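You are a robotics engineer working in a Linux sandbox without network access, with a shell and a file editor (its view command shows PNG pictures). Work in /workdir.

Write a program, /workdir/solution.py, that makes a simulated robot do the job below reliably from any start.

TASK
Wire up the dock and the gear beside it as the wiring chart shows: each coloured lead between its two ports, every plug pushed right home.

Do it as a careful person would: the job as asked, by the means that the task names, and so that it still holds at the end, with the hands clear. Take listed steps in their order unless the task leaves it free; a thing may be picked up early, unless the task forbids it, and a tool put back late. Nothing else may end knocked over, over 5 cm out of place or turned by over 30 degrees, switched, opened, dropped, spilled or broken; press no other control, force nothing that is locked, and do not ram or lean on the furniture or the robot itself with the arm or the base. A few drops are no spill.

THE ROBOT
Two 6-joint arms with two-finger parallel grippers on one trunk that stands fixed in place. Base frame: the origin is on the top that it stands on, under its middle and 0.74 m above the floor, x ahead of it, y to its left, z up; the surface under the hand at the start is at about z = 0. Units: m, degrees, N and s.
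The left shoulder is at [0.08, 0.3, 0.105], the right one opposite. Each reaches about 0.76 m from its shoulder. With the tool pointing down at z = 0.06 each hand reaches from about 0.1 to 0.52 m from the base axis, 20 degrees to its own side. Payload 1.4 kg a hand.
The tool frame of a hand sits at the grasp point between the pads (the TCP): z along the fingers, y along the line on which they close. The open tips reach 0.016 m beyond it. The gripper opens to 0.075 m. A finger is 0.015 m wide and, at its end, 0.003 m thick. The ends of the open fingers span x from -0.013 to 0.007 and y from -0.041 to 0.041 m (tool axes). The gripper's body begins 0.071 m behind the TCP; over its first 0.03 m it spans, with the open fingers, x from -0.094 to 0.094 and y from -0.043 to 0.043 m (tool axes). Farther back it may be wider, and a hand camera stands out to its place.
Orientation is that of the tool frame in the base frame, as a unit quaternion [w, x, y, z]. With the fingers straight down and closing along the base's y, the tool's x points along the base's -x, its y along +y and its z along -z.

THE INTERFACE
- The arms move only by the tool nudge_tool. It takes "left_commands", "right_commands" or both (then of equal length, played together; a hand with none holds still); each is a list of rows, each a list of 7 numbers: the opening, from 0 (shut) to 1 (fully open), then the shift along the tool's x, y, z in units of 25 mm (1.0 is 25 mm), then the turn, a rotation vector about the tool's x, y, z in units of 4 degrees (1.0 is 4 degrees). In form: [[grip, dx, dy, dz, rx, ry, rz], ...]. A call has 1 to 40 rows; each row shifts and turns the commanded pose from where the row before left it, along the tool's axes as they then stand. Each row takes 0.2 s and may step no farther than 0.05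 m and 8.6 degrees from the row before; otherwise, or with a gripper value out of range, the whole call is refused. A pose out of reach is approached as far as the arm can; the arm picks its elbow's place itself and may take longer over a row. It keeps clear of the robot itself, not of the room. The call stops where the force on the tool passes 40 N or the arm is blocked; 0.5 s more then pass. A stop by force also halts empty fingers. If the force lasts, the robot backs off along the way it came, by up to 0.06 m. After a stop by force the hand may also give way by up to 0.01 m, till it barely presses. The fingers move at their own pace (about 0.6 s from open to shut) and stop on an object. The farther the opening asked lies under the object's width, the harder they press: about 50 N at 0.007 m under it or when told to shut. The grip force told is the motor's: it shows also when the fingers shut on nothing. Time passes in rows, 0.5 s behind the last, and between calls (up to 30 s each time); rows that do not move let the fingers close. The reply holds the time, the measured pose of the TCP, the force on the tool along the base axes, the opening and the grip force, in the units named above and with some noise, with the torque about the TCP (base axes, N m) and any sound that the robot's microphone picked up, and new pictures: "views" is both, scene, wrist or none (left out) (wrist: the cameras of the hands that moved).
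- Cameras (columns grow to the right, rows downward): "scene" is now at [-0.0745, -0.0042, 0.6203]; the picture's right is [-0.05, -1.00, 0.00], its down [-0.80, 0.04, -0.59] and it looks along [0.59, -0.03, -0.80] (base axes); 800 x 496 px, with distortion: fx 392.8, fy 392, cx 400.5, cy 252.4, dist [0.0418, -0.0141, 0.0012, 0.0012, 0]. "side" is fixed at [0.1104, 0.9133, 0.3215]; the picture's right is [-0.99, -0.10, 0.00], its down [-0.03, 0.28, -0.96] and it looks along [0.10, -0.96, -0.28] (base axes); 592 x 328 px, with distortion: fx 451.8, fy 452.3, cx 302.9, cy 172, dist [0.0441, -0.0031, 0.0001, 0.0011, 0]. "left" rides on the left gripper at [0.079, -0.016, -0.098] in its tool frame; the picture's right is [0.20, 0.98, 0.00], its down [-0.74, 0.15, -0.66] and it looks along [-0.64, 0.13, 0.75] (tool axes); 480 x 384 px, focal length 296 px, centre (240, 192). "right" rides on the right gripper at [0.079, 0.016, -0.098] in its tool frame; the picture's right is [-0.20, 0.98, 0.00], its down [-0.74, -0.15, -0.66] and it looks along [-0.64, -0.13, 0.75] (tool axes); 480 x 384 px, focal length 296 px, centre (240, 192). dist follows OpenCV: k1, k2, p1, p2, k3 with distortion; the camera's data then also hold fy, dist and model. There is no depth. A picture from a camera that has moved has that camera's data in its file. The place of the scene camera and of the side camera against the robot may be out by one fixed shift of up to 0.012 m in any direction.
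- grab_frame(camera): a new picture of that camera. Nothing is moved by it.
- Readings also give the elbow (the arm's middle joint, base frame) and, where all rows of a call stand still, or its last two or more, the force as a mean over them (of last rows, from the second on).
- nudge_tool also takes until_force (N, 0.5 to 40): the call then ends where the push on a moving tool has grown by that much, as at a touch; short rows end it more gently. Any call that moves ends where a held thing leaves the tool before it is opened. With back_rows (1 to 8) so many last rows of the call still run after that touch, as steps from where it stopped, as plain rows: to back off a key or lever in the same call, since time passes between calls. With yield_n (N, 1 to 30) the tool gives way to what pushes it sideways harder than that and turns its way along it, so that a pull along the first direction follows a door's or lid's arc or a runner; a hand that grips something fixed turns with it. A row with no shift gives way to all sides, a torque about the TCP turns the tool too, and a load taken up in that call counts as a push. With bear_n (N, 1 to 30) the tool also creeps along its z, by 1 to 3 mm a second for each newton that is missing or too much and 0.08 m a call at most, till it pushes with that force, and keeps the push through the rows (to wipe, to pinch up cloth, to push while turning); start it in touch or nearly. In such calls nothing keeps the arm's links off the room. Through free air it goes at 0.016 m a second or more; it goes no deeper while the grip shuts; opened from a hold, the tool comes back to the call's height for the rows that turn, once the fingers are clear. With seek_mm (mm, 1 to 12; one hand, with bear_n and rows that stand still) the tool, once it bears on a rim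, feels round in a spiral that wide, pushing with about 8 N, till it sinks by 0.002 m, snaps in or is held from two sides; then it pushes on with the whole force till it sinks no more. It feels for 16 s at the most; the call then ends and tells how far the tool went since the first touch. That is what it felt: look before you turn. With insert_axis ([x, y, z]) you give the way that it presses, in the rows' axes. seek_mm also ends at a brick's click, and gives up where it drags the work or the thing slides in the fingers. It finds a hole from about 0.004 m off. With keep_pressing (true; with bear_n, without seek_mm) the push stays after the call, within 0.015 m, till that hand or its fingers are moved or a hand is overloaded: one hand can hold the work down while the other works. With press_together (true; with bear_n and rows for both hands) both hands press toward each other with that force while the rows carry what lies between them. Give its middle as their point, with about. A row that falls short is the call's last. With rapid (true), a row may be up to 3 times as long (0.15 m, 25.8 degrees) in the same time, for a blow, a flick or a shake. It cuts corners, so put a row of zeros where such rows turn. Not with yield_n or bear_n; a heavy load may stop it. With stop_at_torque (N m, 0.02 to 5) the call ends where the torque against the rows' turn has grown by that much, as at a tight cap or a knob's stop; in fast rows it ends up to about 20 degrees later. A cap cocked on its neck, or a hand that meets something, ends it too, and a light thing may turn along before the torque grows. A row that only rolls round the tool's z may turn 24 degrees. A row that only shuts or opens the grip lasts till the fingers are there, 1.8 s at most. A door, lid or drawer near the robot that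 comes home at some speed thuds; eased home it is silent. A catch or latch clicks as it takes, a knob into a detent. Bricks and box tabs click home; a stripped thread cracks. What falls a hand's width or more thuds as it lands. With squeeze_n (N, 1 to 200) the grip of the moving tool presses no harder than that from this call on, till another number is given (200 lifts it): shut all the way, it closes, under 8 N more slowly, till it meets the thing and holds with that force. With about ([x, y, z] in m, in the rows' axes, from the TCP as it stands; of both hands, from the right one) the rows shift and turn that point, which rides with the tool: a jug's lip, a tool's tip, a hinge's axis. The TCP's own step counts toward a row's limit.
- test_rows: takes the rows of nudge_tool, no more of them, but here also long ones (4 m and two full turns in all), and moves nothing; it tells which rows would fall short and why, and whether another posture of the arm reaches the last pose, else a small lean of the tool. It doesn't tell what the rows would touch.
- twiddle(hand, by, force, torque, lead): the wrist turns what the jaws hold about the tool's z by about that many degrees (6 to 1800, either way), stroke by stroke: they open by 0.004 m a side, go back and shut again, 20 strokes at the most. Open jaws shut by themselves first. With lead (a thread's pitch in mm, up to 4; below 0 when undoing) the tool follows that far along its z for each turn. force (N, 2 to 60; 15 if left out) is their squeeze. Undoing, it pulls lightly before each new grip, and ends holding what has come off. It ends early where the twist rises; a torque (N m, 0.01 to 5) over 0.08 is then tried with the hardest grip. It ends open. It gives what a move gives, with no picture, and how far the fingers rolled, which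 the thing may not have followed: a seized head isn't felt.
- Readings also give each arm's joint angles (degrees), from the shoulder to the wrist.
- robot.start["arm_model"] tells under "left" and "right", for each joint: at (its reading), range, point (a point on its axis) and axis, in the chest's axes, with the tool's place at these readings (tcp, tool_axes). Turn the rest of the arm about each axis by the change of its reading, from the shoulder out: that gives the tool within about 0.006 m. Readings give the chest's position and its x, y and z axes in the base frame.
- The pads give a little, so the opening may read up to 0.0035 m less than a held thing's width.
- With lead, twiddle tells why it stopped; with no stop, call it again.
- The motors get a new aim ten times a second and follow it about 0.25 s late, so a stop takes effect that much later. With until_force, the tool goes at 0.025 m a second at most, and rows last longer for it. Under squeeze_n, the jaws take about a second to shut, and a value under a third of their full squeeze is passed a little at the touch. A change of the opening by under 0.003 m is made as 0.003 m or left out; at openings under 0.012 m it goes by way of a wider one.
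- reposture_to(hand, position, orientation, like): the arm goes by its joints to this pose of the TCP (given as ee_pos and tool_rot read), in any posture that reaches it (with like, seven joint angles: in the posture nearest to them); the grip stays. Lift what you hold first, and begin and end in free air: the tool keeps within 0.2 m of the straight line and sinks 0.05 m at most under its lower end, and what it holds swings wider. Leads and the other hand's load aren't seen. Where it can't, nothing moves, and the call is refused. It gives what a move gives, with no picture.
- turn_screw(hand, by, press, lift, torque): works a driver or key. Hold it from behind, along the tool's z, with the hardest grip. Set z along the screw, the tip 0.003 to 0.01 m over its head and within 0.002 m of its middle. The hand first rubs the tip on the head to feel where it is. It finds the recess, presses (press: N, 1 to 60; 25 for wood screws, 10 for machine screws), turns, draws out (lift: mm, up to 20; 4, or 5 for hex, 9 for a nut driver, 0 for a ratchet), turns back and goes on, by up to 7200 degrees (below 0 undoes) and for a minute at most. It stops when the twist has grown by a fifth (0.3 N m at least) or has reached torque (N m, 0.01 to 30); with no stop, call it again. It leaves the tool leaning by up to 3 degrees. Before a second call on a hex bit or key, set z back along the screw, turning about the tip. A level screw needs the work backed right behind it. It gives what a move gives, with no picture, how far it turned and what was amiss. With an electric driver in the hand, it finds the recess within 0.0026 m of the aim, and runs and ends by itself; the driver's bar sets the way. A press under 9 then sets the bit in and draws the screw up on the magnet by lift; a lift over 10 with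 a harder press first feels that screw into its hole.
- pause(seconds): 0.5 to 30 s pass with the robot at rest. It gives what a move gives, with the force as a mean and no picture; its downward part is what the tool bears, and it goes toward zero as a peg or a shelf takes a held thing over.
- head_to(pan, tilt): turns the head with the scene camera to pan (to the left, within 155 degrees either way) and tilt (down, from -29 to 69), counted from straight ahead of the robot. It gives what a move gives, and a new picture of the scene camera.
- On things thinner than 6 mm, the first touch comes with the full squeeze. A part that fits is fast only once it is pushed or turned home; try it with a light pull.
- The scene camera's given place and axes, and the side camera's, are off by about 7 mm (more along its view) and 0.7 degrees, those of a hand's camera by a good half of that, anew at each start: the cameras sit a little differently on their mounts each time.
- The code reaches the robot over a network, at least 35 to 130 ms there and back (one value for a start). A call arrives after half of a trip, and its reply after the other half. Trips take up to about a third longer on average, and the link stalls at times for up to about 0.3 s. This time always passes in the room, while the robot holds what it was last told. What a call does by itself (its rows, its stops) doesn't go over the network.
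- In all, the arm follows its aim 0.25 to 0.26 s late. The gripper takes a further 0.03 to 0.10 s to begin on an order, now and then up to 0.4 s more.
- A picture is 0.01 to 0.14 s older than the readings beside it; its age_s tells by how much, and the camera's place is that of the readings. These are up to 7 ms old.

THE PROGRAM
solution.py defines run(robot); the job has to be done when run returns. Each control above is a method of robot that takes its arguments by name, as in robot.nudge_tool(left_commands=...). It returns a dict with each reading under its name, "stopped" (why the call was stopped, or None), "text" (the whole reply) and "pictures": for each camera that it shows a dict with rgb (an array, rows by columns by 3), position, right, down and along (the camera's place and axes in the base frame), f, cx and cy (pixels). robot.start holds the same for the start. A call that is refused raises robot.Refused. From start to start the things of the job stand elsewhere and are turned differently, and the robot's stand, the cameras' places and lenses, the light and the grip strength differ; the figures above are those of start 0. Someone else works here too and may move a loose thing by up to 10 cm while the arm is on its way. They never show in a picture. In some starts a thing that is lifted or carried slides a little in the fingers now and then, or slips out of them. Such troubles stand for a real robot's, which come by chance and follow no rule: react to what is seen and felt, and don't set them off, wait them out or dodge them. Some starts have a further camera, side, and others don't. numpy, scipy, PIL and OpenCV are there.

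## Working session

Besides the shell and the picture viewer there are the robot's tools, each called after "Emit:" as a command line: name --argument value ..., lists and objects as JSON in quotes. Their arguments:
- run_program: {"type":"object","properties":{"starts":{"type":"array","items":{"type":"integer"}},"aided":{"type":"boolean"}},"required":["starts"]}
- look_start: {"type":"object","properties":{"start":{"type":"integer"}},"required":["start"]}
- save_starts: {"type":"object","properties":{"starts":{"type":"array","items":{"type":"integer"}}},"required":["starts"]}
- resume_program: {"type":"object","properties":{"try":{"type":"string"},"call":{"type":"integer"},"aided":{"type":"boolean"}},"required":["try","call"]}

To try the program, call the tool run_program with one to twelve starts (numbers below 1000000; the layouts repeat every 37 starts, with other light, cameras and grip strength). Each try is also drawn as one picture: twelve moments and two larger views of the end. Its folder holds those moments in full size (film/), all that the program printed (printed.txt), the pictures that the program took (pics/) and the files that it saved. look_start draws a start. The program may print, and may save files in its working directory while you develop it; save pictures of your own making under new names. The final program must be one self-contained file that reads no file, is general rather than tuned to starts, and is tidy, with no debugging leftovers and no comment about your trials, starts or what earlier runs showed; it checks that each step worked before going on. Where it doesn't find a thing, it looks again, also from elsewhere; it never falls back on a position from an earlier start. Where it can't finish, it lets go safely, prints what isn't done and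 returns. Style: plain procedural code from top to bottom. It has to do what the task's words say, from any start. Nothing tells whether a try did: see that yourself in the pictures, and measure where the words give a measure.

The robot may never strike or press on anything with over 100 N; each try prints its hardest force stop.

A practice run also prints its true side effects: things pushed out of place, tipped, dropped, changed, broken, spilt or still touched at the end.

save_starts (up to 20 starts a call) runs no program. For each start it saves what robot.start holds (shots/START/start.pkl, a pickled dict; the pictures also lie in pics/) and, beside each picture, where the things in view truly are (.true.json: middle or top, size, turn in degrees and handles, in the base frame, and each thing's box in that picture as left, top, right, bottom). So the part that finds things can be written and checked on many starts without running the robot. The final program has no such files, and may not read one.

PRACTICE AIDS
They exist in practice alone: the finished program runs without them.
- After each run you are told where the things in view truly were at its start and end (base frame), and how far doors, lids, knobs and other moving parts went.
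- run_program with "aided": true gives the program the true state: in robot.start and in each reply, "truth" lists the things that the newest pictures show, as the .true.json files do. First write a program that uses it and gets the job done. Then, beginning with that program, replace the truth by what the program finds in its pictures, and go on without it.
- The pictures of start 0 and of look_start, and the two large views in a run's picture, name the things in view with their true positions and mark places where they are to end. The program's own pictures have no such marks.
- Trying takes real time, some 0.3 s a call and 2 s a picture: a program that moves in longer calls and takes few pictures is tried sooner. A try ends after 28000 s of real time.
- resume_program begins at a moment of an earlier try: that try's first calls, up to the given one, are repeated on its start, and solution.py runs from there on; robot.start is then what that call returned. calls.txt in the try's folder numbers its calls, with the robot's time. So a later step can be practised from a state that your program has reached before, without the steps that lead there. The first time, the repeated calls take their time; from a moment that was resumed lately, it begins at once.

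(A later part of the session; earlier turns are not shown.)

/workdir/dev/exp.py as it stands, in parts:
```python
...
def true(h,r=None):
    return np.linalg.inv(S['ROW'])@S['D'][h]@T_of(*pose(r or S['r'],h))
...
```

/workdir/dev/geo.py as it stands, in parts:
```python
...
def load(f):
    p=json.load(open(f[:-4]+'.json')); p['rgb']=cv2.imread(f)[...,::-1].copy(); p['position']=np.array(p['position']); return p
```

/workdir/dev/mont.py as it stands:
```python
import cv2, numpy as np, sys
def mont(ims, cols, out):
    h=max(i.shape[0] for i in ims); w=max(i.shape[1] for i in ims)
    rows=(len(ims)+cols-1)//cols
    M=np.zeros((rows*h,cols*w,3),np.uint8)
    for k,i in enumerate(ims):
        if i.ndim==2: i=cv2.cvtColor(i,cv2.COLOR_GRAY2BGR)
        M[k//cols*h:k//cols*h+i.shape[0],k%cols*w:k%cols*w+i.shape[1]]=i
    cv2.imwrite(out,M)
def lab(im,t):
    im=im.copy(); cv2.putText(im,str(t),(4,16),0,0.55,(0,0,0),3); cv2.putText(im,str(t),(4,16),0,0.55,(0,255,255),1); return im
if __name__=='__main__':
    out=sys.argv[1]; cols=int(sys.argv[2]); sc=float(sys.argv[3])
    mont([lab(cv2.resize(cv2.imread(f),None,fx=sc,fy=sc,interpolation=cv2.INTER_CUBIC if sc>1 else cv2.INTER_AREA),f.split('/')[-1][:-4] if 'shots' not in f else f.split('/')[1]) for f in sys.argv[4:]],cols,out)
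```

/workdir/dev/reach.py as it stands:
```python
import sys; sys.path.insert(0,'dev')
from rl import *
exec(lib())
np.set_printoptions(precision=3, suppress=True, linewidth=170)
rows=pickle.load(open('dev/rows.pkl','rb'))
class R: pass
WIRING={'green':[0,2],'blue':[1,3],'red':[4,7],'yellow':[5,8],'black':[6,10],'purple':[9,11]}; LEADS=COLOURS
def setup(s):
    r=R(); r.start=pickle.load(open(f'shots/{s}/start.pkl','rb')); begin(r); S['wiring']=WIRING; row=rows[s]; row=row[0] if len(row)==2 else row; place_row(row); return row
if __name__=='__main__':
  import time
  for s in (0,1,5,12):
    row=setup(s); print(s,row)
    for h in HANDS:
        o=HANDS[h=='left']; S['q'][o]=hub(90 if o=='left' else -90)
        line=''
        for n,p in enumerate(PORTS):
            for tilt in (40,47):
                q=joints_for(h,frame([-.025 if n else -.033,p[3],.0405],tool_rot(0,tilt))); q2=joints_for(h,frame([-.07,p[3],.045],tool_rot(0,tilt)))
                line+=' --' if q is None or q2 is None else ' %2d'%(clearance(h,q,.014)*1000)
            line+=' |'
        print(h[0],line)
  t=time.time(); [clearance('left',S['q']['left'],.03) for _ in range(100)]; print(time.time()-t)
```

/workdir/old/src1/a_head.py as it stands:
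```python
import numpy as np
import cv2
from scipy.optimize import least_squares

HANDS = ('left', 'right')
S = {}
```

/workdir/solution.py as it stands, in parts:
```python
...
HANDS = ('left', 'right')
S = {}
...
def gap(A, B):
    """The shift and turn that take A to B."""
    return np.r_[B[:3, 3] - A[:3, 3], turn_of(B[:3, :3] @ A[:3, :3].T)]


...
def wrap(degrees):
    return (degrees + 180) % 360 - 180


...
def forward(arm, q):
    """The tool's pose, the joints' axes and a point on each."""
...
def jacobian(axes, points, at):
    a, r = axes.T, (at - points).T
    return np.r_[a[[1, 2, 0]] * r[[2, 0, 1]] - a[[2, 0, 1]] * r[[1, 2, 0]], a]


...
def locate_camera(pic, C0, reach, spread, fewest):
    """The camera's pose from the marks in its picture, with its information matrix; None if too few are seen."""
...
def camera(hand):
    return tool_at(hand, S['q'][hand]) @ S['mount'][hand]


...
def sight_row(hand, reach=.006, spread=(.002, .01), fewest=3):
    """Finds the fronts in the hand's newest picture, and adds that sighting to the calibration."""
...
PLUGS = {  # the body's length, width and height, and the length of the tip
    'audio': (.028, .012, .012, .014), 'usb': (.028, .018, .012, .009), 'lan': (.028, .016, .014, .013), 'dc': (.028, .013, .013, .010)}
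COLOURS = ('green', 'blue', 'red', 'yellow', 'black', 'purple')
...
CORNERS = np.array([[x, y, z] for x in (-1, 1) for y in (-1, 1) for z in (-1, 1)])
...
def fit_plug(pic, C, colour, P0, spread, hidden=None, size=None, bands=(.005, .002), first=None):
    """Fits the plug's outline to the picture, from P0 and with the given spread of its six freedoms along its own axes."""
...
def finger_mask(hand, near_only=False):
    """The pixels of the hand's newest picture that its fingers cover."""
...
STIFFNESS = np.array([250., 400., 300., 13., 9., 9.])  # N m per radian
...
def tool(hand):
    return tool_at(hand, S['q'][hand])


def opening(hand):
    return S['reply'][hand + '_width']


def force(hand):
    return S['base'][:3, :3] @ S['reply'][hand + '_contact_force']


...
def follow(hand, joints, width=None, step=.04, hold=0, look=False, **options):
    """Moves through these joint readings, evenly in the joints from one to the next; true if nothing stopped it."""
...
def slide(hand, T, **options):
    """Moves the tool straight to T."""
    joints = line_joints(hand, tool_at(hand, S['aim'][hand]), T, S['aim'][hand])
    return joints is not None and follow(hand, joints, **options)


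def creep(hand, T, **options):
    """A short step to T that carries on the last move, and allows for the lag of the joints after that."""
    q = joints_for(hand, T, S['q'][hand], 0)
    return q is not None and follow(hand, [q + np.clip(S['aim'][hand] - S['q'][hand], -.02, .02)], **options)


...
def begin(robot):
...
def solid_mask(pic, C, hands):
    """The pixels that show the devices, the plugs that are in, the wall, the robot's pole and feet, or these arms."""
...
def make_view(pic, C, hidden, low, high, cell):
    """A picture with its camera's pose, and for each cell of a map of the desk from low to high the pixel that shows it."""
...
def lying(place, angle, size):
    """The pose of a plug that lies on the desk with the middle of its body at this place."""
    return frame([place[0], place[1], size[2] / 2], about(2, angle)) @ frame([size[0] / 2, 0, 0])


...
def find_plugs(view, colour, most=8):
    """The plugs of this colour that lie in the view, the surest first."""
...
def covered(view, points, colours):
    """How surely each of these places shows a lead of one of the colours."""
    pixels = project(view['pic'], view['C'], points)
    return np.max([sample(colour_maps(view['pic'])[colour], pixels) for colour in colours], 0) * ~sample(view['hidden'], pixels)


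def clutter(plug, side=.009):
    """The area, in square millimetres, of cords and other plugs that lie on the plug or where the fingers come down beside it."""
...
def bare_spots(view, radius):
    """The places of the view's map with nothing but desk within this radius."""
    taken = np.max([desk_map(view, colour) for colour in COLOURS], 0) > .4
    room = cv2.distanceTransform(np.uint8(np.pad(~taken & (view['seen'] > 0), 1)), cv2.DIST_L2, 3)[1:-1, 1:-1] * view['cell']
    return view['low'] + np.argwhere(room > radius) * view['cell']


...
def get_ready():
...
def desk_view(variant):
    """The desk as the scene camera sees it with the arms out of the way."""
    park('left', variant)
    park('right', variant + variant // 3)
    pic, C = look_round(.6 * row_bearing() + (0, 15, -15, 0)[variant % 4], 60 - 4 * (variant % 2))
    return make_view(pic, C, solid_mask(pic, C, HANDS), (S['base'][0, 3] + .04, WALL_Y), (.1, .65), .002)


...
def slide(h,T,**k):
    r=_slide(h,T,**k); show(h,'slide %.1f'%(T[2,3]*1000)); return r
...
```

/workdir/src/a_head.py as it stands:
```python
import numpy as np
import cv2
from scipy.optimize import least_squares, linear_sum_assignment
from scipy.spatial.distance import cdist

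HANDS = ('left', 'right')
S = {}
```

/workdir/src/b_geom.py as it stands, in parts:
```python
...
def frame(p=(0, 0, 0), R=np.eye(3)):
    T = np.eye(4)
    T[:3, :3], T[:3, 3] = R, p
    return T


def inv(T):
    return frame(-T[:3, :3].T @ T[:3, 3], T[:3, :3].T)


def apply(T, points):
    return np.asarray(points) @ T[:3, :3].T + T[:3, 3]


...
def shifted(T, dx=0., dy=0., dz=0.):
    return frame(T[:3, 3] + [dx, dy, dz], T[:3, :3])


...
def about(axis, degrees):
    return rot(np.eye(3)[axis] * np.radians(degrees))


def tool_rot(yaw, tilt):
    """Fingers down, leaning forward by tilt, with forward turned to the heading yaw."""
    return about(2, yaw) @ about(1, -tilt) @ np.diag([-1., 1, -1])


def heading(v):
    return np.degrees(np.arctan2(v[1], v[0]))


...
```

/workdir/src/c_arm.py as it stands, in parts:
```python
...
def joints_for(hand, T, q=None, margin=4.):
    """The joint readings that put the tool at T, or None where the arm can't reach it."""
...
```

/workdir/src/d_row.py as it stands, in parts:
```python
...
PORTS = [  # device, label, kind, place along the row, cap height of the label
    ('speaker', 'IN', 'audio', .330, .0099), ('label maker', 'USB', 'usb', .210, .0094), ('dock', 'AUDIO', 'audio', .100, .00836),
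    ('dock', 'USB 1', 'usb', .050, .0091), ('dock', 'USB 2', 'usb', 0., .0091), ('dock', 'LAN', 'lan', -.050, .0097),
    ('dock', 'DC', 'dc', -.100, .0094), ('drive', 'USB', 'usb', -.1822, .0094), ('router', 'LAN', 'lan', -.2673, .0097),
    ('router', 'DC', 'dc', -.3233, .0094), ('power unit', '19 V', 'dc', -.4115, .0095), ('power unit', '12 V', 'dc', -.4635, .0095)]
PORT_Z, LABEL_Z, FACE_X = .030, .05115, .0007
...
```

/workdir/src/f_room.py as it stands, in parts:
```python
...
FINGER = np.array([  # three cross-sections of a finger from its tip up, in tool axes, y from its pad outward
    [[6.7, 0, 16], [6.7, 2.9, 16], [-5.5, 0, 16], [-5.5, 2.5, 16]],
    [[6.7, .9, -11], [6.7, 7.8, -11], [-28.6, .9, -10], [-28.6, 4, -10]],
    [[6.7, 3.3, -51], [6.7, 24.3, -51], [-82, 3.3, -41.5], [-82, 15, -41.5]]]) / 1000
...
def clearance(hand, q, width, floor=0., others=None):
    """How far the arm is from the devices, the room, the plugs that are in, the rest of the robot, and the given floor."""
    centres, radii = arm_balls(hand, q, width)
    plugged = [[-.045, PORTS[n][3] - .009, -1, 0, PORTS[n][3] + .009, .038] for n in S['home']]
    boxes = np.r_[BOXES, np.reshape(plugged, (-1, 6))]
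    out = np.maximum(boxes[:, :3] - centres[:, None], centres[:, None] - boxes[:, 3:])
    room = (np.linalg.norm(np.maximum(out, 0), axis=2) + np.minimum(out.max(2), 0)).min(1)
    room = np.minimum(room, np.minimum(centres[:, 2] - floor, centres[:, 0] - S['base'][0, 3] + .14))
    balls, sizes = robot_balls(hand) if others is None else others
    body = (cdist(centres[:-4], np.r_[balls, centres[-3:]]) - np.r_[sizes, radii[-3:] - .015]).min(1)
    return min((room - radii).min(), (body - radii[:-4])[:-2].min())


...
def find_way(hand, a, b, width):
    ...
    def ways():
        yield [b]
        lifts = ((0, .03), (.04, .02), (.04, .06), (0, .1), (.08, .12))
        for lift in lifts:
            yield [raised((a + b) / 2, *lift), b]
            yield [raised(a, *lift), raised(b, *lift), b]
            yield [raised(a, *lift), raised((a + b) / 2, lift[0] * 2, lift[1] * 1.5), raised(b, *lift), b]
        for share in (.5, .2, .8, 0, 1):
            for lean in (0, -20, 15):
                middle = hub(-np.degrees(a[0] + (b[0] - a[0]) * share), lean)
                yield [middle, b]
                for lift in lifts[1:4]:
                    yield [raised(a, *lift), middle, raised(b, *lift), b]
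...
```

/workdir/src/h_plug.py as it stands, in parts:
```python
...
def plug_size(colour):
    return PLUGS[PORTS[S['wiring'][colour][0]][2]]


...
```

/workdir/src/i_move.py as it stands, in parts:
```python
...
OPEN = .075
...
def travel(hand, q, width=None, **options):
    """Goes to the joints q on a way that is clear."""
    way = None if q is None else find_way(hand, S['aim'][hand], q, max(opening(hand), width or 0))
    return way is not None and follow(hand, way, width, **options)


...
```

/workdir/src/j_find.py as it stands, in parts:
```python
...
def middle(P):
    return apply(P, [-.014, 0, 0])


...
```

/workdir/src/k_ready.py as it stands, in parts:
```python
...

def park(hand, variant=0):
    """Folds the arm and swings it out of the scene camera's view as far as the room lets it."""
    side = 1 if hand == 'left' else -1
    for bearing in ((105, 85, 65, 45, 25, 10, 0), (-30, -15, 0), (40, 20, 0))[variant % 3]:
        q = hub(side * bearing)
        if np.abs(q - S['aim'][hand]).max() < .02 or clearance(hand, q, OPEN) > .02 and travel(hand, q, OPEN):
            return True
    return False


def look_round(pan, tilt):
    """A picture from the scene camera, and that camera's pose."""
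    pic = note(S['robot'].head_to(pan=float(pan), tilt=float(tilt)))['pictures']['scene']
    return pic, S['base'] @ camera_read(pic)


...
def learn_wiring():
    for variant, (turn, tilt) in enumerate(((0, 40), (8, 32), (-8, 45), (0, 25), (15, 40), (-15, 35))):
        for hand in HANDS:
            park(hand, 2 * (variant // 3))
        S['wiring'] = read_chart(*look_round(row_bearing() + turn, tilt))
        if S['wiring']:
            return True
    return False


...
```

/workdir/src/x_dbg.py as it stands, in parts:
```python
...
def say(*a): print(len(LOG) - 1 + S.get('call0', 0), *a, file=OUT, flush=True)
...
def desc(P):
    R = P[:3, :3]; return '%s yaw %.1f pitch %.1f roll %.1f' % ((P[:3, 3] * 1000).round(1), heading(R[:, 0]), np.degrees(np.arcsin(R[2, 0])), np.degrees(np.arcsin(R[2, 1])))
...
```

```bash
cd /workdir; python3 - <<'EOF'
s=open('src/k_ready.py').read()
a=s.index('def park'); b=s.index('def look_round')
s=s[:a]+'''PARKS = (  # outward bearing, lean and elbow, each kind leaving another part of the desk in view
    ((15, -32, 80), (0, -32, 80)), ((100, 10, 85), (70, 0, 85), (-40, -25, 95), (-20, -25, 95)), ((-45, -25, 95), (-20, -25, 95)))


def park(hand, variant=0):
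    """Raises the arm out of the scene camera's view as far as the room lets it."""
    for bearing, lean, elbow in PARKS[variant % 3] + PARKS[0]:
        q = np.radians([-bearing if hand == 'left' else bearing, lean, elbow, 80, 90, 0])
        if np.abs(q - S['aim'][hand]).max() < .02 or clearance(hand, q, OPEN) > .012 and travel(hand, q, OPEN):
            return True
    return False


'''+s[b:]
s=s.replace("park(hand, 2 * (variant // 3))","park(hand, variant // 3)")
open('src/k_ready.py','w').write(s)
EOF
cat > src/l_plan.py <<'EOF'


# ---------------------------------------------------------------- planning grips

GRIPS = ((45, .027), (47, .032), (38, .027), (30, .027))  # the tool's tilt, and how far its TCP lies behind the body's front
CORD = (.028, .004, .004, 0)


def reachable(hand, T, width, least=.003):
    """The joints for this pose if the arm is clear of things there, or None."""
    q = joints_for(hand, T)
    return q if q is not None and clearance(hand, q, width, -least) > least else None


def grip_pose(P, width, back, tilt, roll=0., turn=0., above=.0012):
    """The tool's pose around a lying plug, opened to this width, with its lowest fingertip just above the desk."""
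    lean = about(2, heading(P[:, 0]) + turn) @ about(0, roll)
    R, tips, axis = lean @ tool_rot(0, tilt), FINGER[0] + [0, width / 2, 0], apply(P, [-back, 0, 0])
    lowest = (np.r_[tips, tips * [1, -1, 1]] @ R[2]).min()
    return frame(axis + lean[:, 2] * (above - lowest - axis[2]) / lean[2, 2], R)


def over(T, height=.03):
    """The pose from which the tool comes down to T, in the plane between its fingers."""
    up = np.array([0, 0, 1]) - T[2, 1] * T[:3, 1]
    return shifted(T, *up * height)


def can_grip(hand, T, width, least=.003):
    return all(reachable(hand, pose, width, least) is not None for pose in (T, over(T)))


def port_pose(port, x=0., y=0., z=0.):
    return frame([x, PORTS[port][3] + y, PORT_Z + z])


def can_insert(hand, port, load, width, least=.003):
    return all(reachable(hand, port_pose(port, x, 0, z) @ inv(load), width, least) is not None for x, z in ((0, 0), (-.05, .015)))


def free_ports(colour):
    return [port for port in S['wiring'][colour] if port not in S['home']]


def direct_plans(colour, P, hands=HANDS):
    """The grips with which one hand can take the plug from the desk straight into a port, the nearest hand and port first."""
    size = plug_size(colour)

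    def stretch(hand, port):
        shoulder = S['arm'][hand]['points'][0]
        return abs(PORTS[port][3] - shoulder[1]) + .3 * np.linalg.norm(P[:3, 3] - shoulder) + .3 * abs(PORTS[port][3] - P[1, 3])
    for hand, port in sorted([(hand, port) for hand in hands for port in free_ports(colour)], key=lambda pair: stretch(*pair)):
        for tilt, back in GRIPS:
            width = size[1] + .011
            T = grip_pose(P, width, back, tilt)
            if can_grip(hand, T, width) and can_insert(hand, port, inv(T) @ P, size[1] + .005, .0035):
                yield dict(hand=hand, port=port, T=T, width=width)
                break


def lifting_grips(hand, P, size, above=.0012):
    """The grips from above with which the hand can take a plug or a cord, the plainest first."""
    options = [(abs(roll) + abs(tilt - 5) / 3 + (.011 - spare) * 2000, spare, roll, tilt, turn) for spare in (.011, .007) for turn in (0, 180)
               for roll in (0, 12, -12, 23, -23, 33, -33) for tilt in (5, 25, -20) if abs(roll) < 30 or size[1] < .015]
    for _, spare, roll, tilt, turn in sorted(options):
        width = size[1] * np.cos(np.radians(roll)) + size[2] * abs(np.sin(np.radians(roll))) / 2 + spare
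        T = grip_pose(P, width, .014 + .008 * np.sin(np.radians(tilt)) * np.cos(np.radians(turn)), tilt, roll, turn, above)
        if can_grip(hand, T, width, .0015):
            yield T, width
EOF
cat > dev/plan1.py <<'EOF'
import sys; sys.path.insert(0,'dev')
from reach import *
import json,time
def truth(s):
    seen={}
    for f in glob.glob(f'shots/{s}/pics/*.true.json'):
        for t in json.load(open(f))['things']:
            if t['name'].endswith('plug'): seen[(t['name'],tuple(t['centre']))]=t
    out=[]
    for t in seen.values():
        c=t['name'].split()[0]; size=plug_size(c); P=S['base']@frame(t['centre'],about(2,t['yaw']+90))@frame([(size[3]+.038)/2-size[3],0,0]); out.append((c,P))
    return out
def parked():
    for h in HANDS: S['q'][h]=S['aim'][h]=np.radians([0,-32,80,80,90,0])
if __name__=='__main__':
  for s in range(37):
    setup(s); parked(); line=''; t0=time.time(); T=truth(s)
    for c,P in T:
        pl=list(direct_plans(c,P)); ports={p['port'] for p in pl}
        if len(ports)<2:
            g=[(h,next(lifting_grips(h,P,plug_size(c)),None)) for h in HANDS] if not ports else []
            line+=' %s(%d,%d,%d)%s'%(c,*(middle(P)[:2]*1000),heading(P[:,0]),list(ports) or ['%s%d'%(h[0],np.degrees(np.arcsin(x[0][2,1]))) for h,x in g if x] or 'NONE')
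    print(s,len(T),'%.1f'%(time.time()-t0),line, [clearance(h,S['q'][h],OPEN).round(3) for h in HANDS if clearance(h,S['q'][h],OPEN)<.015])
EOF
python3 dev/plan1.py
```

```text
0 10 1.0  green(-121,271,122)['l0'] green(-73,292,122)['l0'] red(-63,-48,113)['l0', 'r12'] red(-11,-34,113)NONE black(-236,-326,107)['l0', 'r0'] black(-181,-320,113)['l0', 'r0'] [np.float64(-0.026), np.float64(-0.031)]
1 10 1.6  green(-210,263,100)['l0'] green(-157,266,100)['l0'] blue(-111,256,103)['l0'] blue(-59,261,103)['l0'] red(-138,-64,123)['l0', 'r0'] red(-90,-42,123)['l0', 'r0'] yellow(-255,-39,118)['l0', 'r0'] yellow(-206,-21,118)['l0', 'r0'] black(-165,-356,89)['r0'] black(-113,-363,90)['r0'] [np.float64(-0.027), np.float64(-0.029)]
2 10 0.9  green(-128,403,109)[2] green(-77,413,109)['l0'] blue(-281,335,86)['l0'] red(-120,39,114)['l0', 'r0'] red(-69,54,114)['l0', 'r23'] [np.float64(-0.025), np.float64(-0.03)]
3 10 0.8  green(-85,194,118)['l0', 'r12'] green(-35,213,118)['l12', 'r23'] red(-67,-25,103)['l0', 'r0'] red(-15,-21,103)['l23', 'r23'] yellow(-266,-66,70)['l0', 'r0'] [np.float64(-0.021), np.float64(-0.035)]
4 10 0.7  green(-134,390,109)[2] green(-82,399,109)['l0'] blue(-231,297,83)[3] red(-140,-75,114)['l0', 'r0'] red(-89,-60,114)['l0', 'r0'] yellow(-161,50,113)['l0', 'r0'] yellow(-110,64,113)['l0', 'r0'] [np.float64(-0.029), np.float64(-0.027)]
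5 10 1.0  green(-27,433,87)['l-11'] green(23,422,87)['l-22'] blue(-264,250,86)[3] blue(-213,239,86)[3] [np.float64(-0.029), np.float64(-0.027)]
6 10 1.0  green(-82,274,114)['l0'] green(-31,288,114)['l-12'] yellow(-268,33,97)['l0'] yellow(-215,30,96)['l0'] black(-252,-261,106)['l0', 'r0'] black(-199,-253,108)['l0', 'r0'] [np.float64(-0.018), np.float64(-0.038)]
7 10 1.3  green(-95,231,92)['l0'] green(-42,226,92)['l-12'] blue(-374,242,92)['l0'] blue(-322,236,92)['l0'] yellow(-245,-66,93)['l0', 'r0'] yellow(-192,-68,94)['l0', 'r0'] black(-349,-179,121)['r-12'] black(-299,-163,117)['l-12', 'r0'] [np.float64(-0.022), np.float64(-0.034)]
8 10 0.8  blue(-348,351,77)[3] red(-164,14,98)['l0', 'r0'] red(-111,13,98)['l12', 'r0'] yellow(-282,-20,62)['l0', 'r0'] purple(-33,-201,86)['r-12'] [np.float64(-0.023), np.float64(-0.033)]
9 10 1.2  green(-110,267,103)['l0'] green(-57,272,103)['l0'] blue(-176,471,55)[3] red(-122,42,119)['l0', 'r0'] red(-73,61,119)['l0', 'r12'] yellow(-265,-18,97)['l0'] yellow(-212,-19,97)['l0'] black(-325,-218,113)['l-23', 'r-12'] black(-274,-204,113)['l0', 'r0'] [np.float64(-0.021), np.float64(-0.035)]
10 10 0.6  blue(-332,329,94)['l0'] blue(-280,325,94)[3] red(-110,-66,112)['l0', 'r0'] red(-59,-54,112)['l0', 'r12'] black(-294,-243,87)['l0', 'r0'] [np.float64(-0.028), np.float64(-0.028)]
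11 10 0.7  green(-268,253,84)['l0'] green(-216,241,84)[2] blue(-122,429,65)[3] black(-239,-233,111)['l-12', 'r0'] black(-187,-225,110)['l0', 'r0'] [np.float64(-0.022), np.float64(-0.034)]
12 10 1.0  green(-13,412,89)['l0'] green(38,403,89)['l0'] blue(-233,287,126)['l0', 'r0'] blue(-186,312,126)['l0', 'r0'] yellow(-248,-6,101)['l0', 'r0'] yellow(-195,-2,103)['l0', 'r0'] black(-320,-174,57)['r0'] [np.float64(-0.027), np.float64(-0.029)]
13 10 1.2  green(-27,273,60)['l-23'] blue(-326,255,93)['l0'] blue(-274,251,93)[3] red(-148,-41,107)['l0'] red(-96,-34,107)['l0'] yellow(-276,0,91)['l0'] yellow(-224,-4,91)['l0'] [np.float64(-0.017), np.float64(-0.039)]
14 10 1.3  green(-159,329,98)['l0'] green(-106,329,98)['l0'] yellow(-231,-7,96)['l0', 'r0'] yellow(-178,-14,94)['l0', 'r0'] black(-330,-189,86)['r22'] black(-279,-201,86)['r0'] [np.float64(-0.031), np.float64(-0.024)]
15 10 1.1  green(-83,293,120)['l0', 'r33'] green(-34,313,120)['l0'] blue(-65,383,90)['l0'] black(-309,-181,82)['l-12', 'r0'] [np.float64(-0.021), np.float64(-0.035)]
16 10 0.9  green(-113,395,115)[2] green(-63,410,115)['l-12'] blue(-342,261,103)['l0'] [np.float64(-0.033), np.float64(-0.023)]
17 10 0.8  green(-102,200,82)[2] green(-52,185,82)[2] blue(-50,296,91)['l0'] red(-36,23,84)['l0', 'r-12'] black(-246,-298,53)['r0'] [np.float64(-0.026), np.float64(-0.03)]
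18 10 0.9  blue(-326,322,83)['l0'] red(-79,44,116)['l0', 'r0'] red(-29,59,115)['l12', 'r12'] black(-349,-194,79)['r12'] [np.float64(-0.024), np.float64(-0.031)]
19 10 1.1  black(-322,-195,101)['l0'] black(-269,-192,101)['l0', 'r-33'] purple(-69,-321,116)['r0'] purple(-18,-305,116)['r23'] [np.float64(-0.036), np.float64(-0.019)]
20 10 0.9  green(-148,255,66)[2] green(-111,218,61)[2] yellow(-264,-37,88)['l0', 'r0'] purple(-139,-305,107)['r0'] purple(-87,-297,107)['r0'] [np.float64(-0.015), np.float64(-0.041)]
21 10 2.0  green(-143,481,177)['l0', 'r33'] green(-151,539,139)['l0'] blue(-280,244,98)['l0'] blue(-228,244,98)['l0'] red(-121,-108,115)['r0'] red(-70,-92,115)['r0'] yellow(-269,-3,101)['l0', 'r0'] yellow(-217,0,101)['l0', 'r0'] black(-318,-210,70)['r12'] black(-272,-235,70)['r0'] [np.float64(-0.032), np.float64(-0.024)]
22 10 0.7  blue(-322,311,71)['l0', 'r23'] black(-327,-228,64)['r0'] [np.float64(-0.028), np.float64(-0.028)]
23 10 0.3  [np.float64(-0.022), np.float64(-0.034)]
24 10 0.8  blue(-253,342,63)[3] blue(-209,311,63)[3] yellow(-243,-13,92)['l0', 'r22'] yellow(-191,-18,92)['l0', 'r22'] black(-338,-215,97)['l0'] black(-286,-217,97)['l0', 'r-23'] [np.float64(-0.03), np.float64(-0.026)]
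25 10 0.7  green(-113,346,105)[2] green(-61,351,105)['l0'] black(-273,-149,101)['l0', 'r-33'] purple(-109,-287,107)['l12', 'r0'] [np.float64(-0.024), np.float64(-0.031)]
26 10 1.0  green(-40,322,65)['l0', 'r-12'] blue(-186,420,96)['l0'] blue(-134,418,95)['l0'] red(-76,8,121)['l0', 'r0'] red(-28,29,121)['l12', 'r12'] black(-308,-153,66)['r12'] [np.float64(-0.029), np.float64(-0.027)]
27 10 1.0  green(-137,243,107)['l0'] green(-84,251,107)['l0'] blue(-316,243,86)['l0'] blue(-265,231,86)[3] red(-111,-83,120)['l0', 'r0'] red(-62,-63,120)['l0', 'r0'] yellow(-231,23,99)['l0'] yellow(-178,24,99)['l0'] [np.float64(-0.029), np.float64(-0.027)]
28 10 0.7  green(-43,306,89)['l-12'] blue(-301,250,112)[3] red(-94,-18,89)[7] red(-42,-26,89)['l0'] [np.float64(-0.03), np.float64(-0.026)]
29 10 1.2  green(-31,372,122)['l-12'] green(13,415,129)['l-12'] blue(-299,232,128)[3] yellow(-273,-35,98)['l0'] yellow(-217,-12,104)['l0'] [np.float64(-0.024), np.float64(-0.031)]
30 10 0.5  blue(-385,216,79)['l0', 'r12'] red(-162,63,106)['l0', 'r0'] red(-110,70,106)['l0', 'r0'] yellow(-268,3,114)['l0', 'r0'] yellow(-217,18,114)['l0', 'r0'] [np.float64(-0.033), np.float64(-0.023)]
31 10 0.6  green(10,411,79)['l-23'] blue(-204,424,64)[3] black(-304,-249,90)['l-12', 'r12'] [np.float64(-0.024), np.float64(-0.031)]
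32 10 0.8  blue(-304,243,95)['l0'] yellow(-214,48,109)['l0'] yellow(-151,61,120)['l0'] [np.float64(-0.027), np.float64(-0.029)]
33 10 1.0  green(-48,425,100)['l0'] green(4,426,100)['l0'] yellow(-269,-30,63)['l0', 'r0'] black(-319,-147,64)['r12'] [np.float64(-0.028), np.float64(-0.028)]
34 10 1.2  green(-4,393,71)['l-12'] blue(-112,449,114)[3] red(-72,41,128)['l0', 'r0'] red(-26,67,128)['l23', 'r23'] black(-96,-373,101)['r0'] black(-43,-371,101)['r0'] [np.float64(-0.024), np.float64(-0.032)]
35 10 0.4  black(-362,-162,65)['l0', 'r0'] [np.float64(-0.031), np.float64(-0.024)]
36 10 1.0  green(-23,418,88)['l0'] green(28,408,87)['l-12'] blue(-49,315,91)['l0'] black(-300,-195,88)['l-23', 'r0'] [np.float64(-0.027), np.float64(-0.029)]
```

View /workdir/runs/019_start35/film.png

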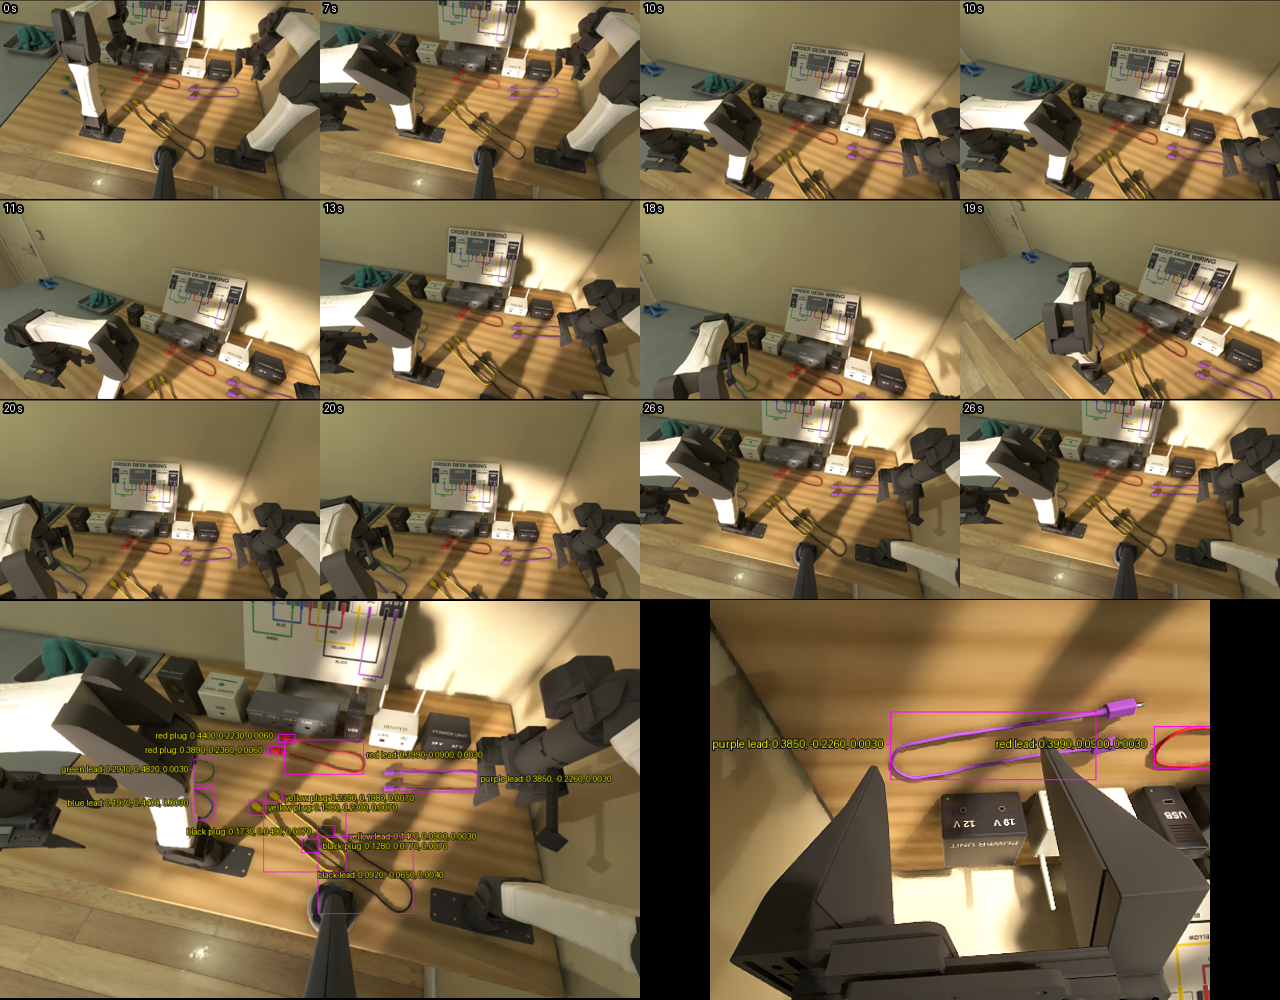

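```bash
cd /workdir; rm -f v/a.png; ls shots/*/pics/000_side.png | wc -l; python3 dev/mont.py v/a.png 3 0.8 $(ls shots/*/pics/000_side.png | head -9)
```

```text
37
```

View /workdir/v/a.png

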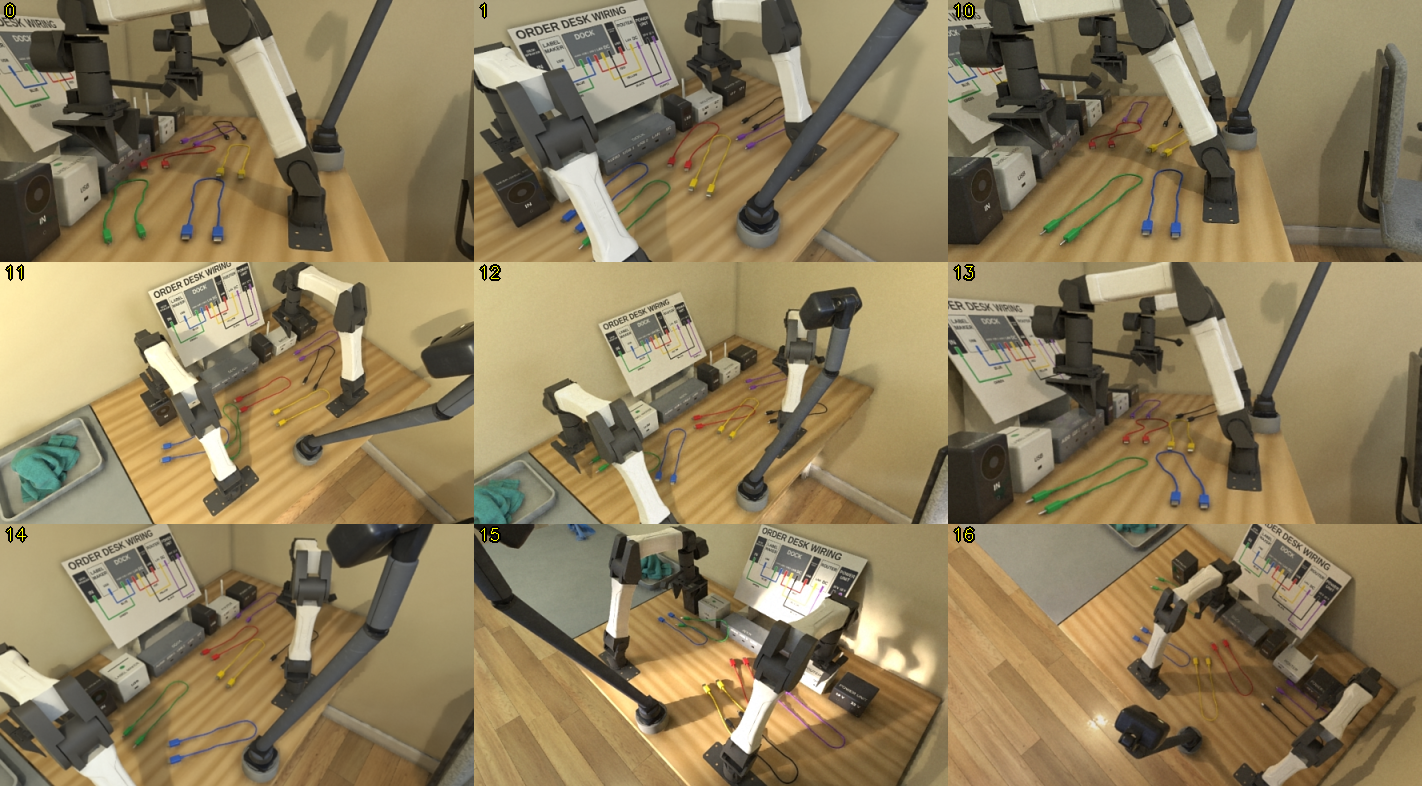

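```bash
cd /workdir; python3 - <<'EOF'
s=open('src/f_room.py').read()
s=s.replace("S['base'][0, 3] + .14)","S['base'][0, 3] + .21)")
s=s.replace("        for share in (.5, .2, .8, 0, 1):","        for share in () if hand in S['load'] else (.5, .2, .8, 0, 1):")
open('src/f_room.py','w').write(s)
EOF
cat > src/m_take.py <<'EOF'


# ---------------------------------------------------------------- taking and moving loose plugs

def hand_view(hand, centre, reach):
    pic, C = S['pic'][hand], camera(hand)
    hidden = finger_mask(hand) | solid_mask(pic, C, [HANDS[hand == 'left']])
    return make_view(pic, C, hidden, centre[:2] - reach, centre[:2] + reach, .001)


def look_at(hand, place, yaw, variant=0):
    """Takes a picture of this place of the desk from close above, if possible along the heading yaw."""
    bearing = heading(place - S['arm'][hand]['points'][0])
    yaw = bearing + np.clip(wrap(yaw - bearing), -95, 95)
    poses = [(turn, tilt, ahead, z) for tilt, ahead, z in ((10, .02, .05), (0, .01, .05), (15, .05, .07), (25, .075, .075), (-15, -.01, .065))
             for turn in np.roll([yaw, (yaw + bearing) / 2, bearing, 0, bearing + 50, bearing - 50], -variant)]
    for turn, tilt, ahead, z in poses:
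        T = frame([place[0], place[1], z], about(2, turn)) @ frame([-ahead, 0, 0], tool_rot(0, tilt))
        if travel(hand, reachable(hand, T, OPEN, .008), OPEN, look=True):
            return hand_view(hand, place, .12)
    return None


def look_closely(hand, plug):
    """The plug as the hand's camera shows it from close by, or None if it isn't there."""
    for variant in (0, 1, 2):
        place = middle(plug['P'])
        view = look_at(hand, place, heading(plug['P'][:, 0]), variant)
        found = find_plugs(view, plug['colour']) if view else []
        if found:
            plug = max(found, key=lambda seen: min(seen['sure'], .7) - 6 * np.linalg.norm(middle(seen['P']) - place))
            if np.linalg.norm(middle(plug['P']) - place) < .035 and plug['sure'] > .5:
                return plug
        elif variant:
            break
    return None


def let_go(hand, width, rise=.03):
    """Opens the fingers to this width and lifts them off."""
    S['load'].pop(hand, None)
    follow(hand, [], width, hold=3)
    slide(hand, over(tool(hand), rise))


def take(hand, T, width):
    """Comes down to T with the fingers open and shuts them; gives the width of what they hold."""
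    if not travel(hand, joints_for(hand, over(T)), width):
        return None
    if slide(hand, over(T, .006), hold=2):
        creep(hand, T, hold=1)
    follow(hand, [], 0, hold=4)
    return opening(hand)


def fits(width, size):
    return width is not None and -.003 < width - size < .0008


def set_down(hand, T, width):
    """Carries what the hand holds to T, or else lowers it where it is, and lets go."""
    if not travel(hand, joints_for(hand, over(T))):
        lowest = apply(tool(hand), np.r_[FINGER[0], apply(S['load'][hand], [[.01, 0, -.004], [-.03, 0, -.006]])])[:, 2].min()
        T = shifted(tool(hand), dz=.002 - lowest)
    slide(hand, T, hold=1, step=.02)
    let_go(hand, width)


def resting_places(colour, P, view):
    """Poses for the plug on bare desk from which it can be plugged in directly, the handiest first."""
    size, at = plug_size(colour), middle(P)[:2]
    ys = [PORTS[port][3] for port in free_ports(colour)]
    front = np.array([-.14, min(ys, key=lambda y: abs(y - at[1]))])
    spots = bare_spots(view, .022)
    spots = spots[(spots[:, 0] < -.085) & (spots[:, 0] > -.3) & (spots[:, 1] < .5) & (np.linalg.norm(spots - at, axis=1) > .025)]
    for port in set(S['wiring'][colour]) & set(S['home']):
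        spots = spots[np.linalg.norm(spots - [-.04, PORTS[port][3]], axis=1) < .27]
    for _ in range(25):
        if not len(spots):
            break
        spot = spots[np.argmin(np.linalg.norm(spots - at, axis=1) ** 2 + np.linalg.norm(spots - front, axis=1) ** 2)]
        spots = spots[np.linalg.norm(spots - spot, axis=1) > .035]
        for angle in sorted((-50, -25, 0, 25, 50), key=lambda angle: abs(wrap(angle - heading(P[:, 0])))):
            if all(any(direct_plans(colour, lying(spot, angle + off, size))) for off in (30, -30)):
                yield lying(spot, angle, size)


def move_plug(hand, plug, view):
    """Lifts the plug from above and lays it where it can be plugged in from; gives its new pose, or None."""
    colour, P = plug['colour'], plug['P']
    size = plug_size(colour)
    grips = list(islice(lifting_grips(hand, P, size), 6))
    for goal in islice(resting_places(colour, P, view), 60) if grips else ():
        for T, width in grips:
            there = goal @ inv(P) @ T
            if can_grip(hand, there, width):
                held = take(hand, T, width)
                if held is None or held < .007:
                    let_go(hand, width)
                    return None
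                S['load'][hand] = inv(T) @ P
                slide(hand, over(T))
                set_down(hand, there, max(width, held + .007))
                return goal
    return None


def drag_cord(hand, plug):
    """Pinches the cord behind the plug and draws the plug out into the open; gives where the plug should then lie, or None."""
    cord, others = plug['cord'], [colour for colour in COLOURS if colour != plug['colour']]
    for n in sorted(range(2, len(cord) - 1), key=lambda n: n - 12 * min(plug['marks'][n], .5)):
        piece = lying(cord[n], heading(cord[n - 1] - cord[n + 1]), CORD)
        if covered(plug['view'], apply(piece, CORNERS * [.005, .006, 0] - [.014, 0, 0]), others).mean() > .2:
            continue
        for T, width in islice(lifting_grips(hand, piece, CORD, -.001), 3):
            for angle in sorted(range(0, 360, 30), key=lambda angle: abs(wrap(angle - heading([-.25, .5 * (.05 - cord[n, 1])] - cord[n] * [1, 0])))):
                way = about(2, angle)[:, 0]
                there = shifted(T, *way * (.09 + .008 * n))
                if can_grip(hand, there, width, .01) or can_grip(hand, there, width, .0015) and there[0, 3] < -.08:
                    held = take(hand, T, width)
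                    done = held is not None and held > .0012 and slide(hand, over(T, .015)) and slide(hand, over(there, .015), step=.02)
                    let_go(hand, .02)
                    return lying(there[:2, 3] - way[:2] * (.03 + .008 * n), angle + 180, plug_size(plug['colour'])) if done else None
    return None
EOF
cat > src/n_insert.py <<'EOF'


# ---------------------------------------------------------------- plugging in
# S['skew'] takes the hand's pose as its joints read to its pose as its camera last saw it against the fronts.

def correct_by_sight(hand):
    """Renews the skew from the hand's newest picture; true if the fronts were found in it."""
    fix = locate_camera(S['pic'][hand], S['skew'] @ camera(hand), .006, (.002, .008), 2)
    if fix:
        S['skew'] = fix['C'] @ inv(camera(hand))
    return fix is not None


def measure_load(hand, colour):
    """Finds the plug between the fingers in the hand's newest picture; true if it is seen well."""
    P, hidden = tool(hand) @ S['load'][hand], finger_mask(hand, True)
    tries = [fit_plug(S['pic'][hand], camera(hand), colour, P, (.003, .001, .003, .02, .08, .03), hidden, first=[0, 0, z, 0, 0, 0]) for z in (0, .004, -.004)]
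    fit = min(filter(None, tries), key=lambda fit: fit['miss'], default=None)
    if fit is None or fit['miss'] > .3:
        return False
    S['load'][hand] = inv(tool(hand)) @ fit['P']
    return True


def tip_place(hand, port):
    """Where the end of the held plug is, counted from the middle of the port's mouth."""
    return apply(inv(port_pose(port)) @ S['skew'] @ tool(hand) @ S['load'][hand], [PLUGS[PORTS[port][2]][3], 0, 0])


def aim_tip(hand, port, place, push=0., **options):
    """Orders the end of the held plug to this place, with a push into the port on top of it."""
    tip = PLUGS[PORTS[port][2]][3]
    P = inv(S['skew']) @ port_pose(port, place[0] - tip, place[1], place[2])
    q = joints_for(hand, P @ inv(S['load'][hand]), S['q'][hand], 0)
    if q is None:
        return False
    lever = jacobian(*forward(S['arm'][hand], q)[1:], apply(P, [tip, 0, 0]))[0]
    return follow(hand, [q + lever * push / STIFFNESS], **options)


def find_hole(hand, port, span):
    """Lands the plug's end above the hole and wipes it down the front in zigzags till it drops in; gives the front's level, or None."""
    aim = np.array([-.007, 0, span + .001])
    aim_tip(hand, port, aim, look=True)
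    correct_by_sight(hand)
    lag = np.array([0, 0, -.0005]) - tip_place(hand, port) * [0, .7, 0]
    aim_tip(hand, port, [-.001, lag[1], span + lag[2]], 3, step=.004, hold=1)
    for _ in range(5):
        before = tip_place(hand, port)
        lag[1:] += .7 * ([0, span] - before[1:])
        aim_tip(hand, port, [before[0], lag[1], span + lag[2]], 7, hold=1)
        if tip_place(hand, port)[0] - before[0] < .0004:
            break
    follow(hand, [], look=True)
    correct_by_sight(hand)
    level, sides = tip_place(hand, port)[0], lag[1] + np.array([.0015, -.0015])
    reach, height = span * .35, tip_place(hand, port)[2]
    for n in range(int(2 * span / .0004) + 6):
        height = max(height - .0004, -span - .0005)
        if not aim_tip(hand, port, [max(level, tip_place(hand, port)[0]), sides[n % 2], height + lag[2]], 7):
            return None
        at = tip_place(hand, port)
        if at[0] - level > .0012:
            return level
        sides[n % 2] = np.clip(sides[n % 2] + .8 * (reach * (-1) ** n - at[1]), -.007, .007)
        lag[2] = np.clip(lag[2] + .4 * (height - at[2]), -.005, .005)
    return None


def push_home(hand, port):
    """Pushes the plug in harder and harder till it snaps, and then eases off; true if it snapped."""
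    across, snapped = tip_place(hand, port)[1:], False
    S['heard'] = []
    for push in (7, 10, 13, 16, 19, 22, 22, 24, 24):
        aim_tip(hand, port, [tip_place(hand, port)[0], *across], push)
        if snapped:
            break
        snapped = any('snap' in sound or 'click' in sound for sound in S['heard'])
    for push in (4, 0):
        aim_tip(hand, port, [tip_place(hand, port)[0] - .002 * (push > 0), *across], push, look=not push)
    correct_by_sight(hand)
    return any('snap' in sound or 'click' in sound for sound in S['heard'])


def plug_in(hand, colour, port):
    """Takes the plug that the hand holds to the port and pushes it home; true if it went in."""
    size = plug_size(colour)
    for span in (.0025, .0035, .0045):
        before = port_pose(port, -.07, 0, .022) @ inv(S['load'][hand])
        views = [frame(before[:3, 3] + [back, 0, 0], tool_rot(yaw, tilt)) for tilt in (22, 30, 38) for yaw, back in ((0, 0), (0, -.02))]
        if not any(travel(hand, reachable(hand, T, size[1], .008), look=True) for T in views) or not fits(opening(hand), size[1]):
            return False
        sight_row(hand)
        if not measure_load(hand, colour) or not can_insert(hand, port, S['load'][hand], size[1], .001):
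            return False
        S['skew'] = np.eye(4)
        slide(hand, port_pose(port, -size[3] - .02, 0, .01) @ inv(S['load'][hand]))
        level = find_hole(hand, port, span)
        if level is not None:
            snapped = push_home(hand, port)
            if snapped or tip_place(hand, port)[0] - level > size[3] - .002:
                return True
        aim_tip(hand, port, [-.025, *tip_place(hand, port)[1:]], step=.008)
    return False


def leave_plug(hand, colour, port):
    """Opens the fingers round a plug that is in, and draws them away."""
    S['load'].pop(hand, None)
    follow(hand, [], plug_size(colour)[1] + .008, hold=3)
    slide(hand, tool(hand) @ frame([0, 0, -.04]), step=.015)
    S['home'][port] = colour
EOF
cat > src/o_run.py <<'EOF'


# ---------------------------------------------------------------- the job

def hands_for(plug):
    """The hands that can do something with the plug, the best first."""
    colour, P = plug['colour'], plug['P']
    direct = [plan['hand'] for plan in direct_plans(colour, P)]

    def effort(hand):
        shoulder = S['arm'][hand]['points'][0]
        lifts = any(True for _ in lifting_grips(hand, P, plug_size(colour)))
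        return (direct + [hand]).index(hand) + (hand not in direct) + (not lifts) + abs(np.linalg.norm(P[:2, 3] - shoulder[:2]) - .27)
    return sorted(HANDS, key=effort)


def wire(plug, view):
    """Gets one plug into a free port of its lead, after moving it to a handier place if need be; true if it went in."""
    colour, size = plug['colour'], plug_size(plug['colour'])
    for _ in range(4):
        hand = hands_for(plug)[0]
        park(HANDS[hand == 'left'])
        plug = look_closely(hand, plug)
        if plug is None:
            return False
        plan = next(direct_plans(colour, plug['P'], [hand]), None)
        if plan is None:
            P = move_plug(hand, plug, view)
            P = drag_cord(hand, plug) if P is None else P
            if P is None:
                return False
            plug = dict(plug, P=P)
            continue
        if not fits(take(hand, plan['T'], plan['width']), size[1]):
            let_go(hand, plan['width'])
            continue
        S['load'][hand] = inv(plan['T']) @ plug['P']
        slide(hand, over(plan['T'], .04))
        if plug_in(hand, colour, plan['port']):
            leave_plug(hand, colour, plan['port'])
            return True
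        set_down(hand, lying([-.13, PORTS[plan['port']][3]], 0, size) @ inv(plug['P']) @ plan['T'], plan['width'])
        return False
    return False


def choose_plug(view, misses):
    """The plug to do next: leads near the devices first, a lead that is begun before others, and what has failed last."""
    plugs = [plug for colour in COLOURS if free_ports(colour) for plug in find_plugs(view, colour)[:len(free_ports(colour)) + 1]]

    def rank(plug):
        colour, at = plug['colour'], middle(plug['P'])
        failed = sum(.1 + .3 * (np.linalg.norm(place - at) < .025) for other, place in misses if other == colour)
        return failed - at[0] - .3 * (len(free_ports(colour)) == 1) + max(0, .7 - plug['sure']) * 2
    return min(plugs, key=rank, default=None)


def wire_all(rounds=45):
    misses, variant = [], 0
    for _ in range(rounds):
        if len(S['home']) == len(PORTS):
            return
        view = desk_view(variant)
        plug = choose_plug(view, misses)
        if plug and wire(plug, view):
            variant = 0
        else:
            variant += 1
            misses += [(plug['colour'], middle(plug['P']))] if plug else []
EOF
sed -i '1i from itertools import islice\n' src/a_head.py
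cat > src/y_trace.py <<'EOF'
def _fmt(v):
    if isinstance(v, np.ndarray) and v.shape == (4, 4): return desc(v)
    if isinstance(v, dict) and 'P' in v: return '%s %s sure %.2f' % (v.get('colour'), desc(v['P']), v.get('sure', -1))
    if isinstance(v, dict): return 'dict'
    if isinstance(v, float): return '%.4f' % v
    if isinstance(v, list) and len(v) > 3: return 'list%d' % len(v)
    return str(v)[:60]
def _trace(name, after=None):
    f = globals()[name]
    def g(*a, **k):
        t0 = time.process_time(); r = f(*a, **k)
        say(name, *[_fmt(x) for x in a if not (isinstance(x, np.ndarray) and x.shape == (4, 4))], '->', _fmt(r), after(r, *a, **k) if after else '', 't %.0f' % S['reply']['time'], 'cpu %.1f' % (time.process_time() - t0) if time.process_time() - t0 > 3 else '')
        return r
    globals()[name] = g
def true_plugs(colour):
    out = []
    for t in S['reply'].get('truth', []):
        if t['name'] == colour + ' plug': out.append((np.round(apply(S['base'], t['centre']) * 1000).astype(int).tolist(), t.get('yaw', 0) + 90, t.get('tilt')))
    return out
_trace('get_ready'); _trace('choose_plug'); _trace('wire'); _trace('move_plug'); _trace('drag_cord'); _trace('plug_in'); _trace('find_hole')
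_trace('look_closely', lambda r, h, p: 'clutter %s %s' % (r and clutter(r), true_plugs(p['colour'])))
_trace('take', lambda r, h, T, w: 'off %s F %s' % ((gap(T, tool(h))[:3] * 1000).round(1), force(h).round(0)))
_trace('measure_load', lambda r, h, c: 'tilt %.1f tcp in plug %s' % (np.degrees(np.arcsin(S['load'][h][2, 0])), (inv(S['load'][h])[:3, 3] * 1000).round(1)))
_trace('push_home', lambda r, h, p: (tip_place(h, p) * 1000).round(1))
_aim_tip = aim_tip
def aim_tip(h, port, place, push=0., **k):
    r = _aim_tip(h, port, place, push, **k); say('  aim', (np.array(place) * 1000).round(1), push, '->', (tip_place(h, port) * 1000).round(1), force(h).round(0), '' if r else 'STOP'); return r
_cbs = correct_by_sight
def correct_by_sight(h):
    a = S['skew'] @ tool(h) @ S['load'][h]; r = _cbs(h); say('  sight', r, (gap(a, S['skew'] @ tool(h) @ S['load'][h])[:3] * 1000).round(1)); return r
EOF
cat > mk <<'EOF'
#!/bin/bash
cd /workdir/src; cat [a-w]_*.py x_dbg.py y_trace.py $1 > ../solution.py
EOF
cat > src/t2.py <<'EOF'
def run(robot):
    begin(robot)
    try:
        if get_ready() is None: wire_all(4)
    finally: done()
EOF
./mk t2.py; python3 -c "import ast;ast.parse(open('solution.py').read())"; python3 dev/plan1.py | head -3
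```

```text
0 10 1.2  green(-121,271,122)['l0'] green(-73,292,122)['l0'] red(-63,-48,113)['l0', 'r12'] red(-11,-34,113)NONE black(-236,-326,107)['l0', 'r0'] black(-181,-320,113)['l0', 'r0'] []
1 10 1.7  green(-210,263,100)['l0'] green(-157,266,100)['l0'] blue(-111,256,103)['l0'] blue(-59,261,103)['l0'] red(-138,-64,123)['l0', 'r0'] red(-90,-42,123)['l0', 'r0'] yellow(-255,-39,118)['l0', 'r0'] yellow(-206,-21,118)['l0', 'r0'] black(-165,-356,89)['r0'] black(-113,-363,90)['r0'] []
2 10 1.0  green(-128,403,109)[2] green(-77,413,109)['l0'] blue(-281,335,86)['l0'] red(-120,39,114)['l0', 'r0'] red(-69,54,114)['l0', 'r23'] []
```

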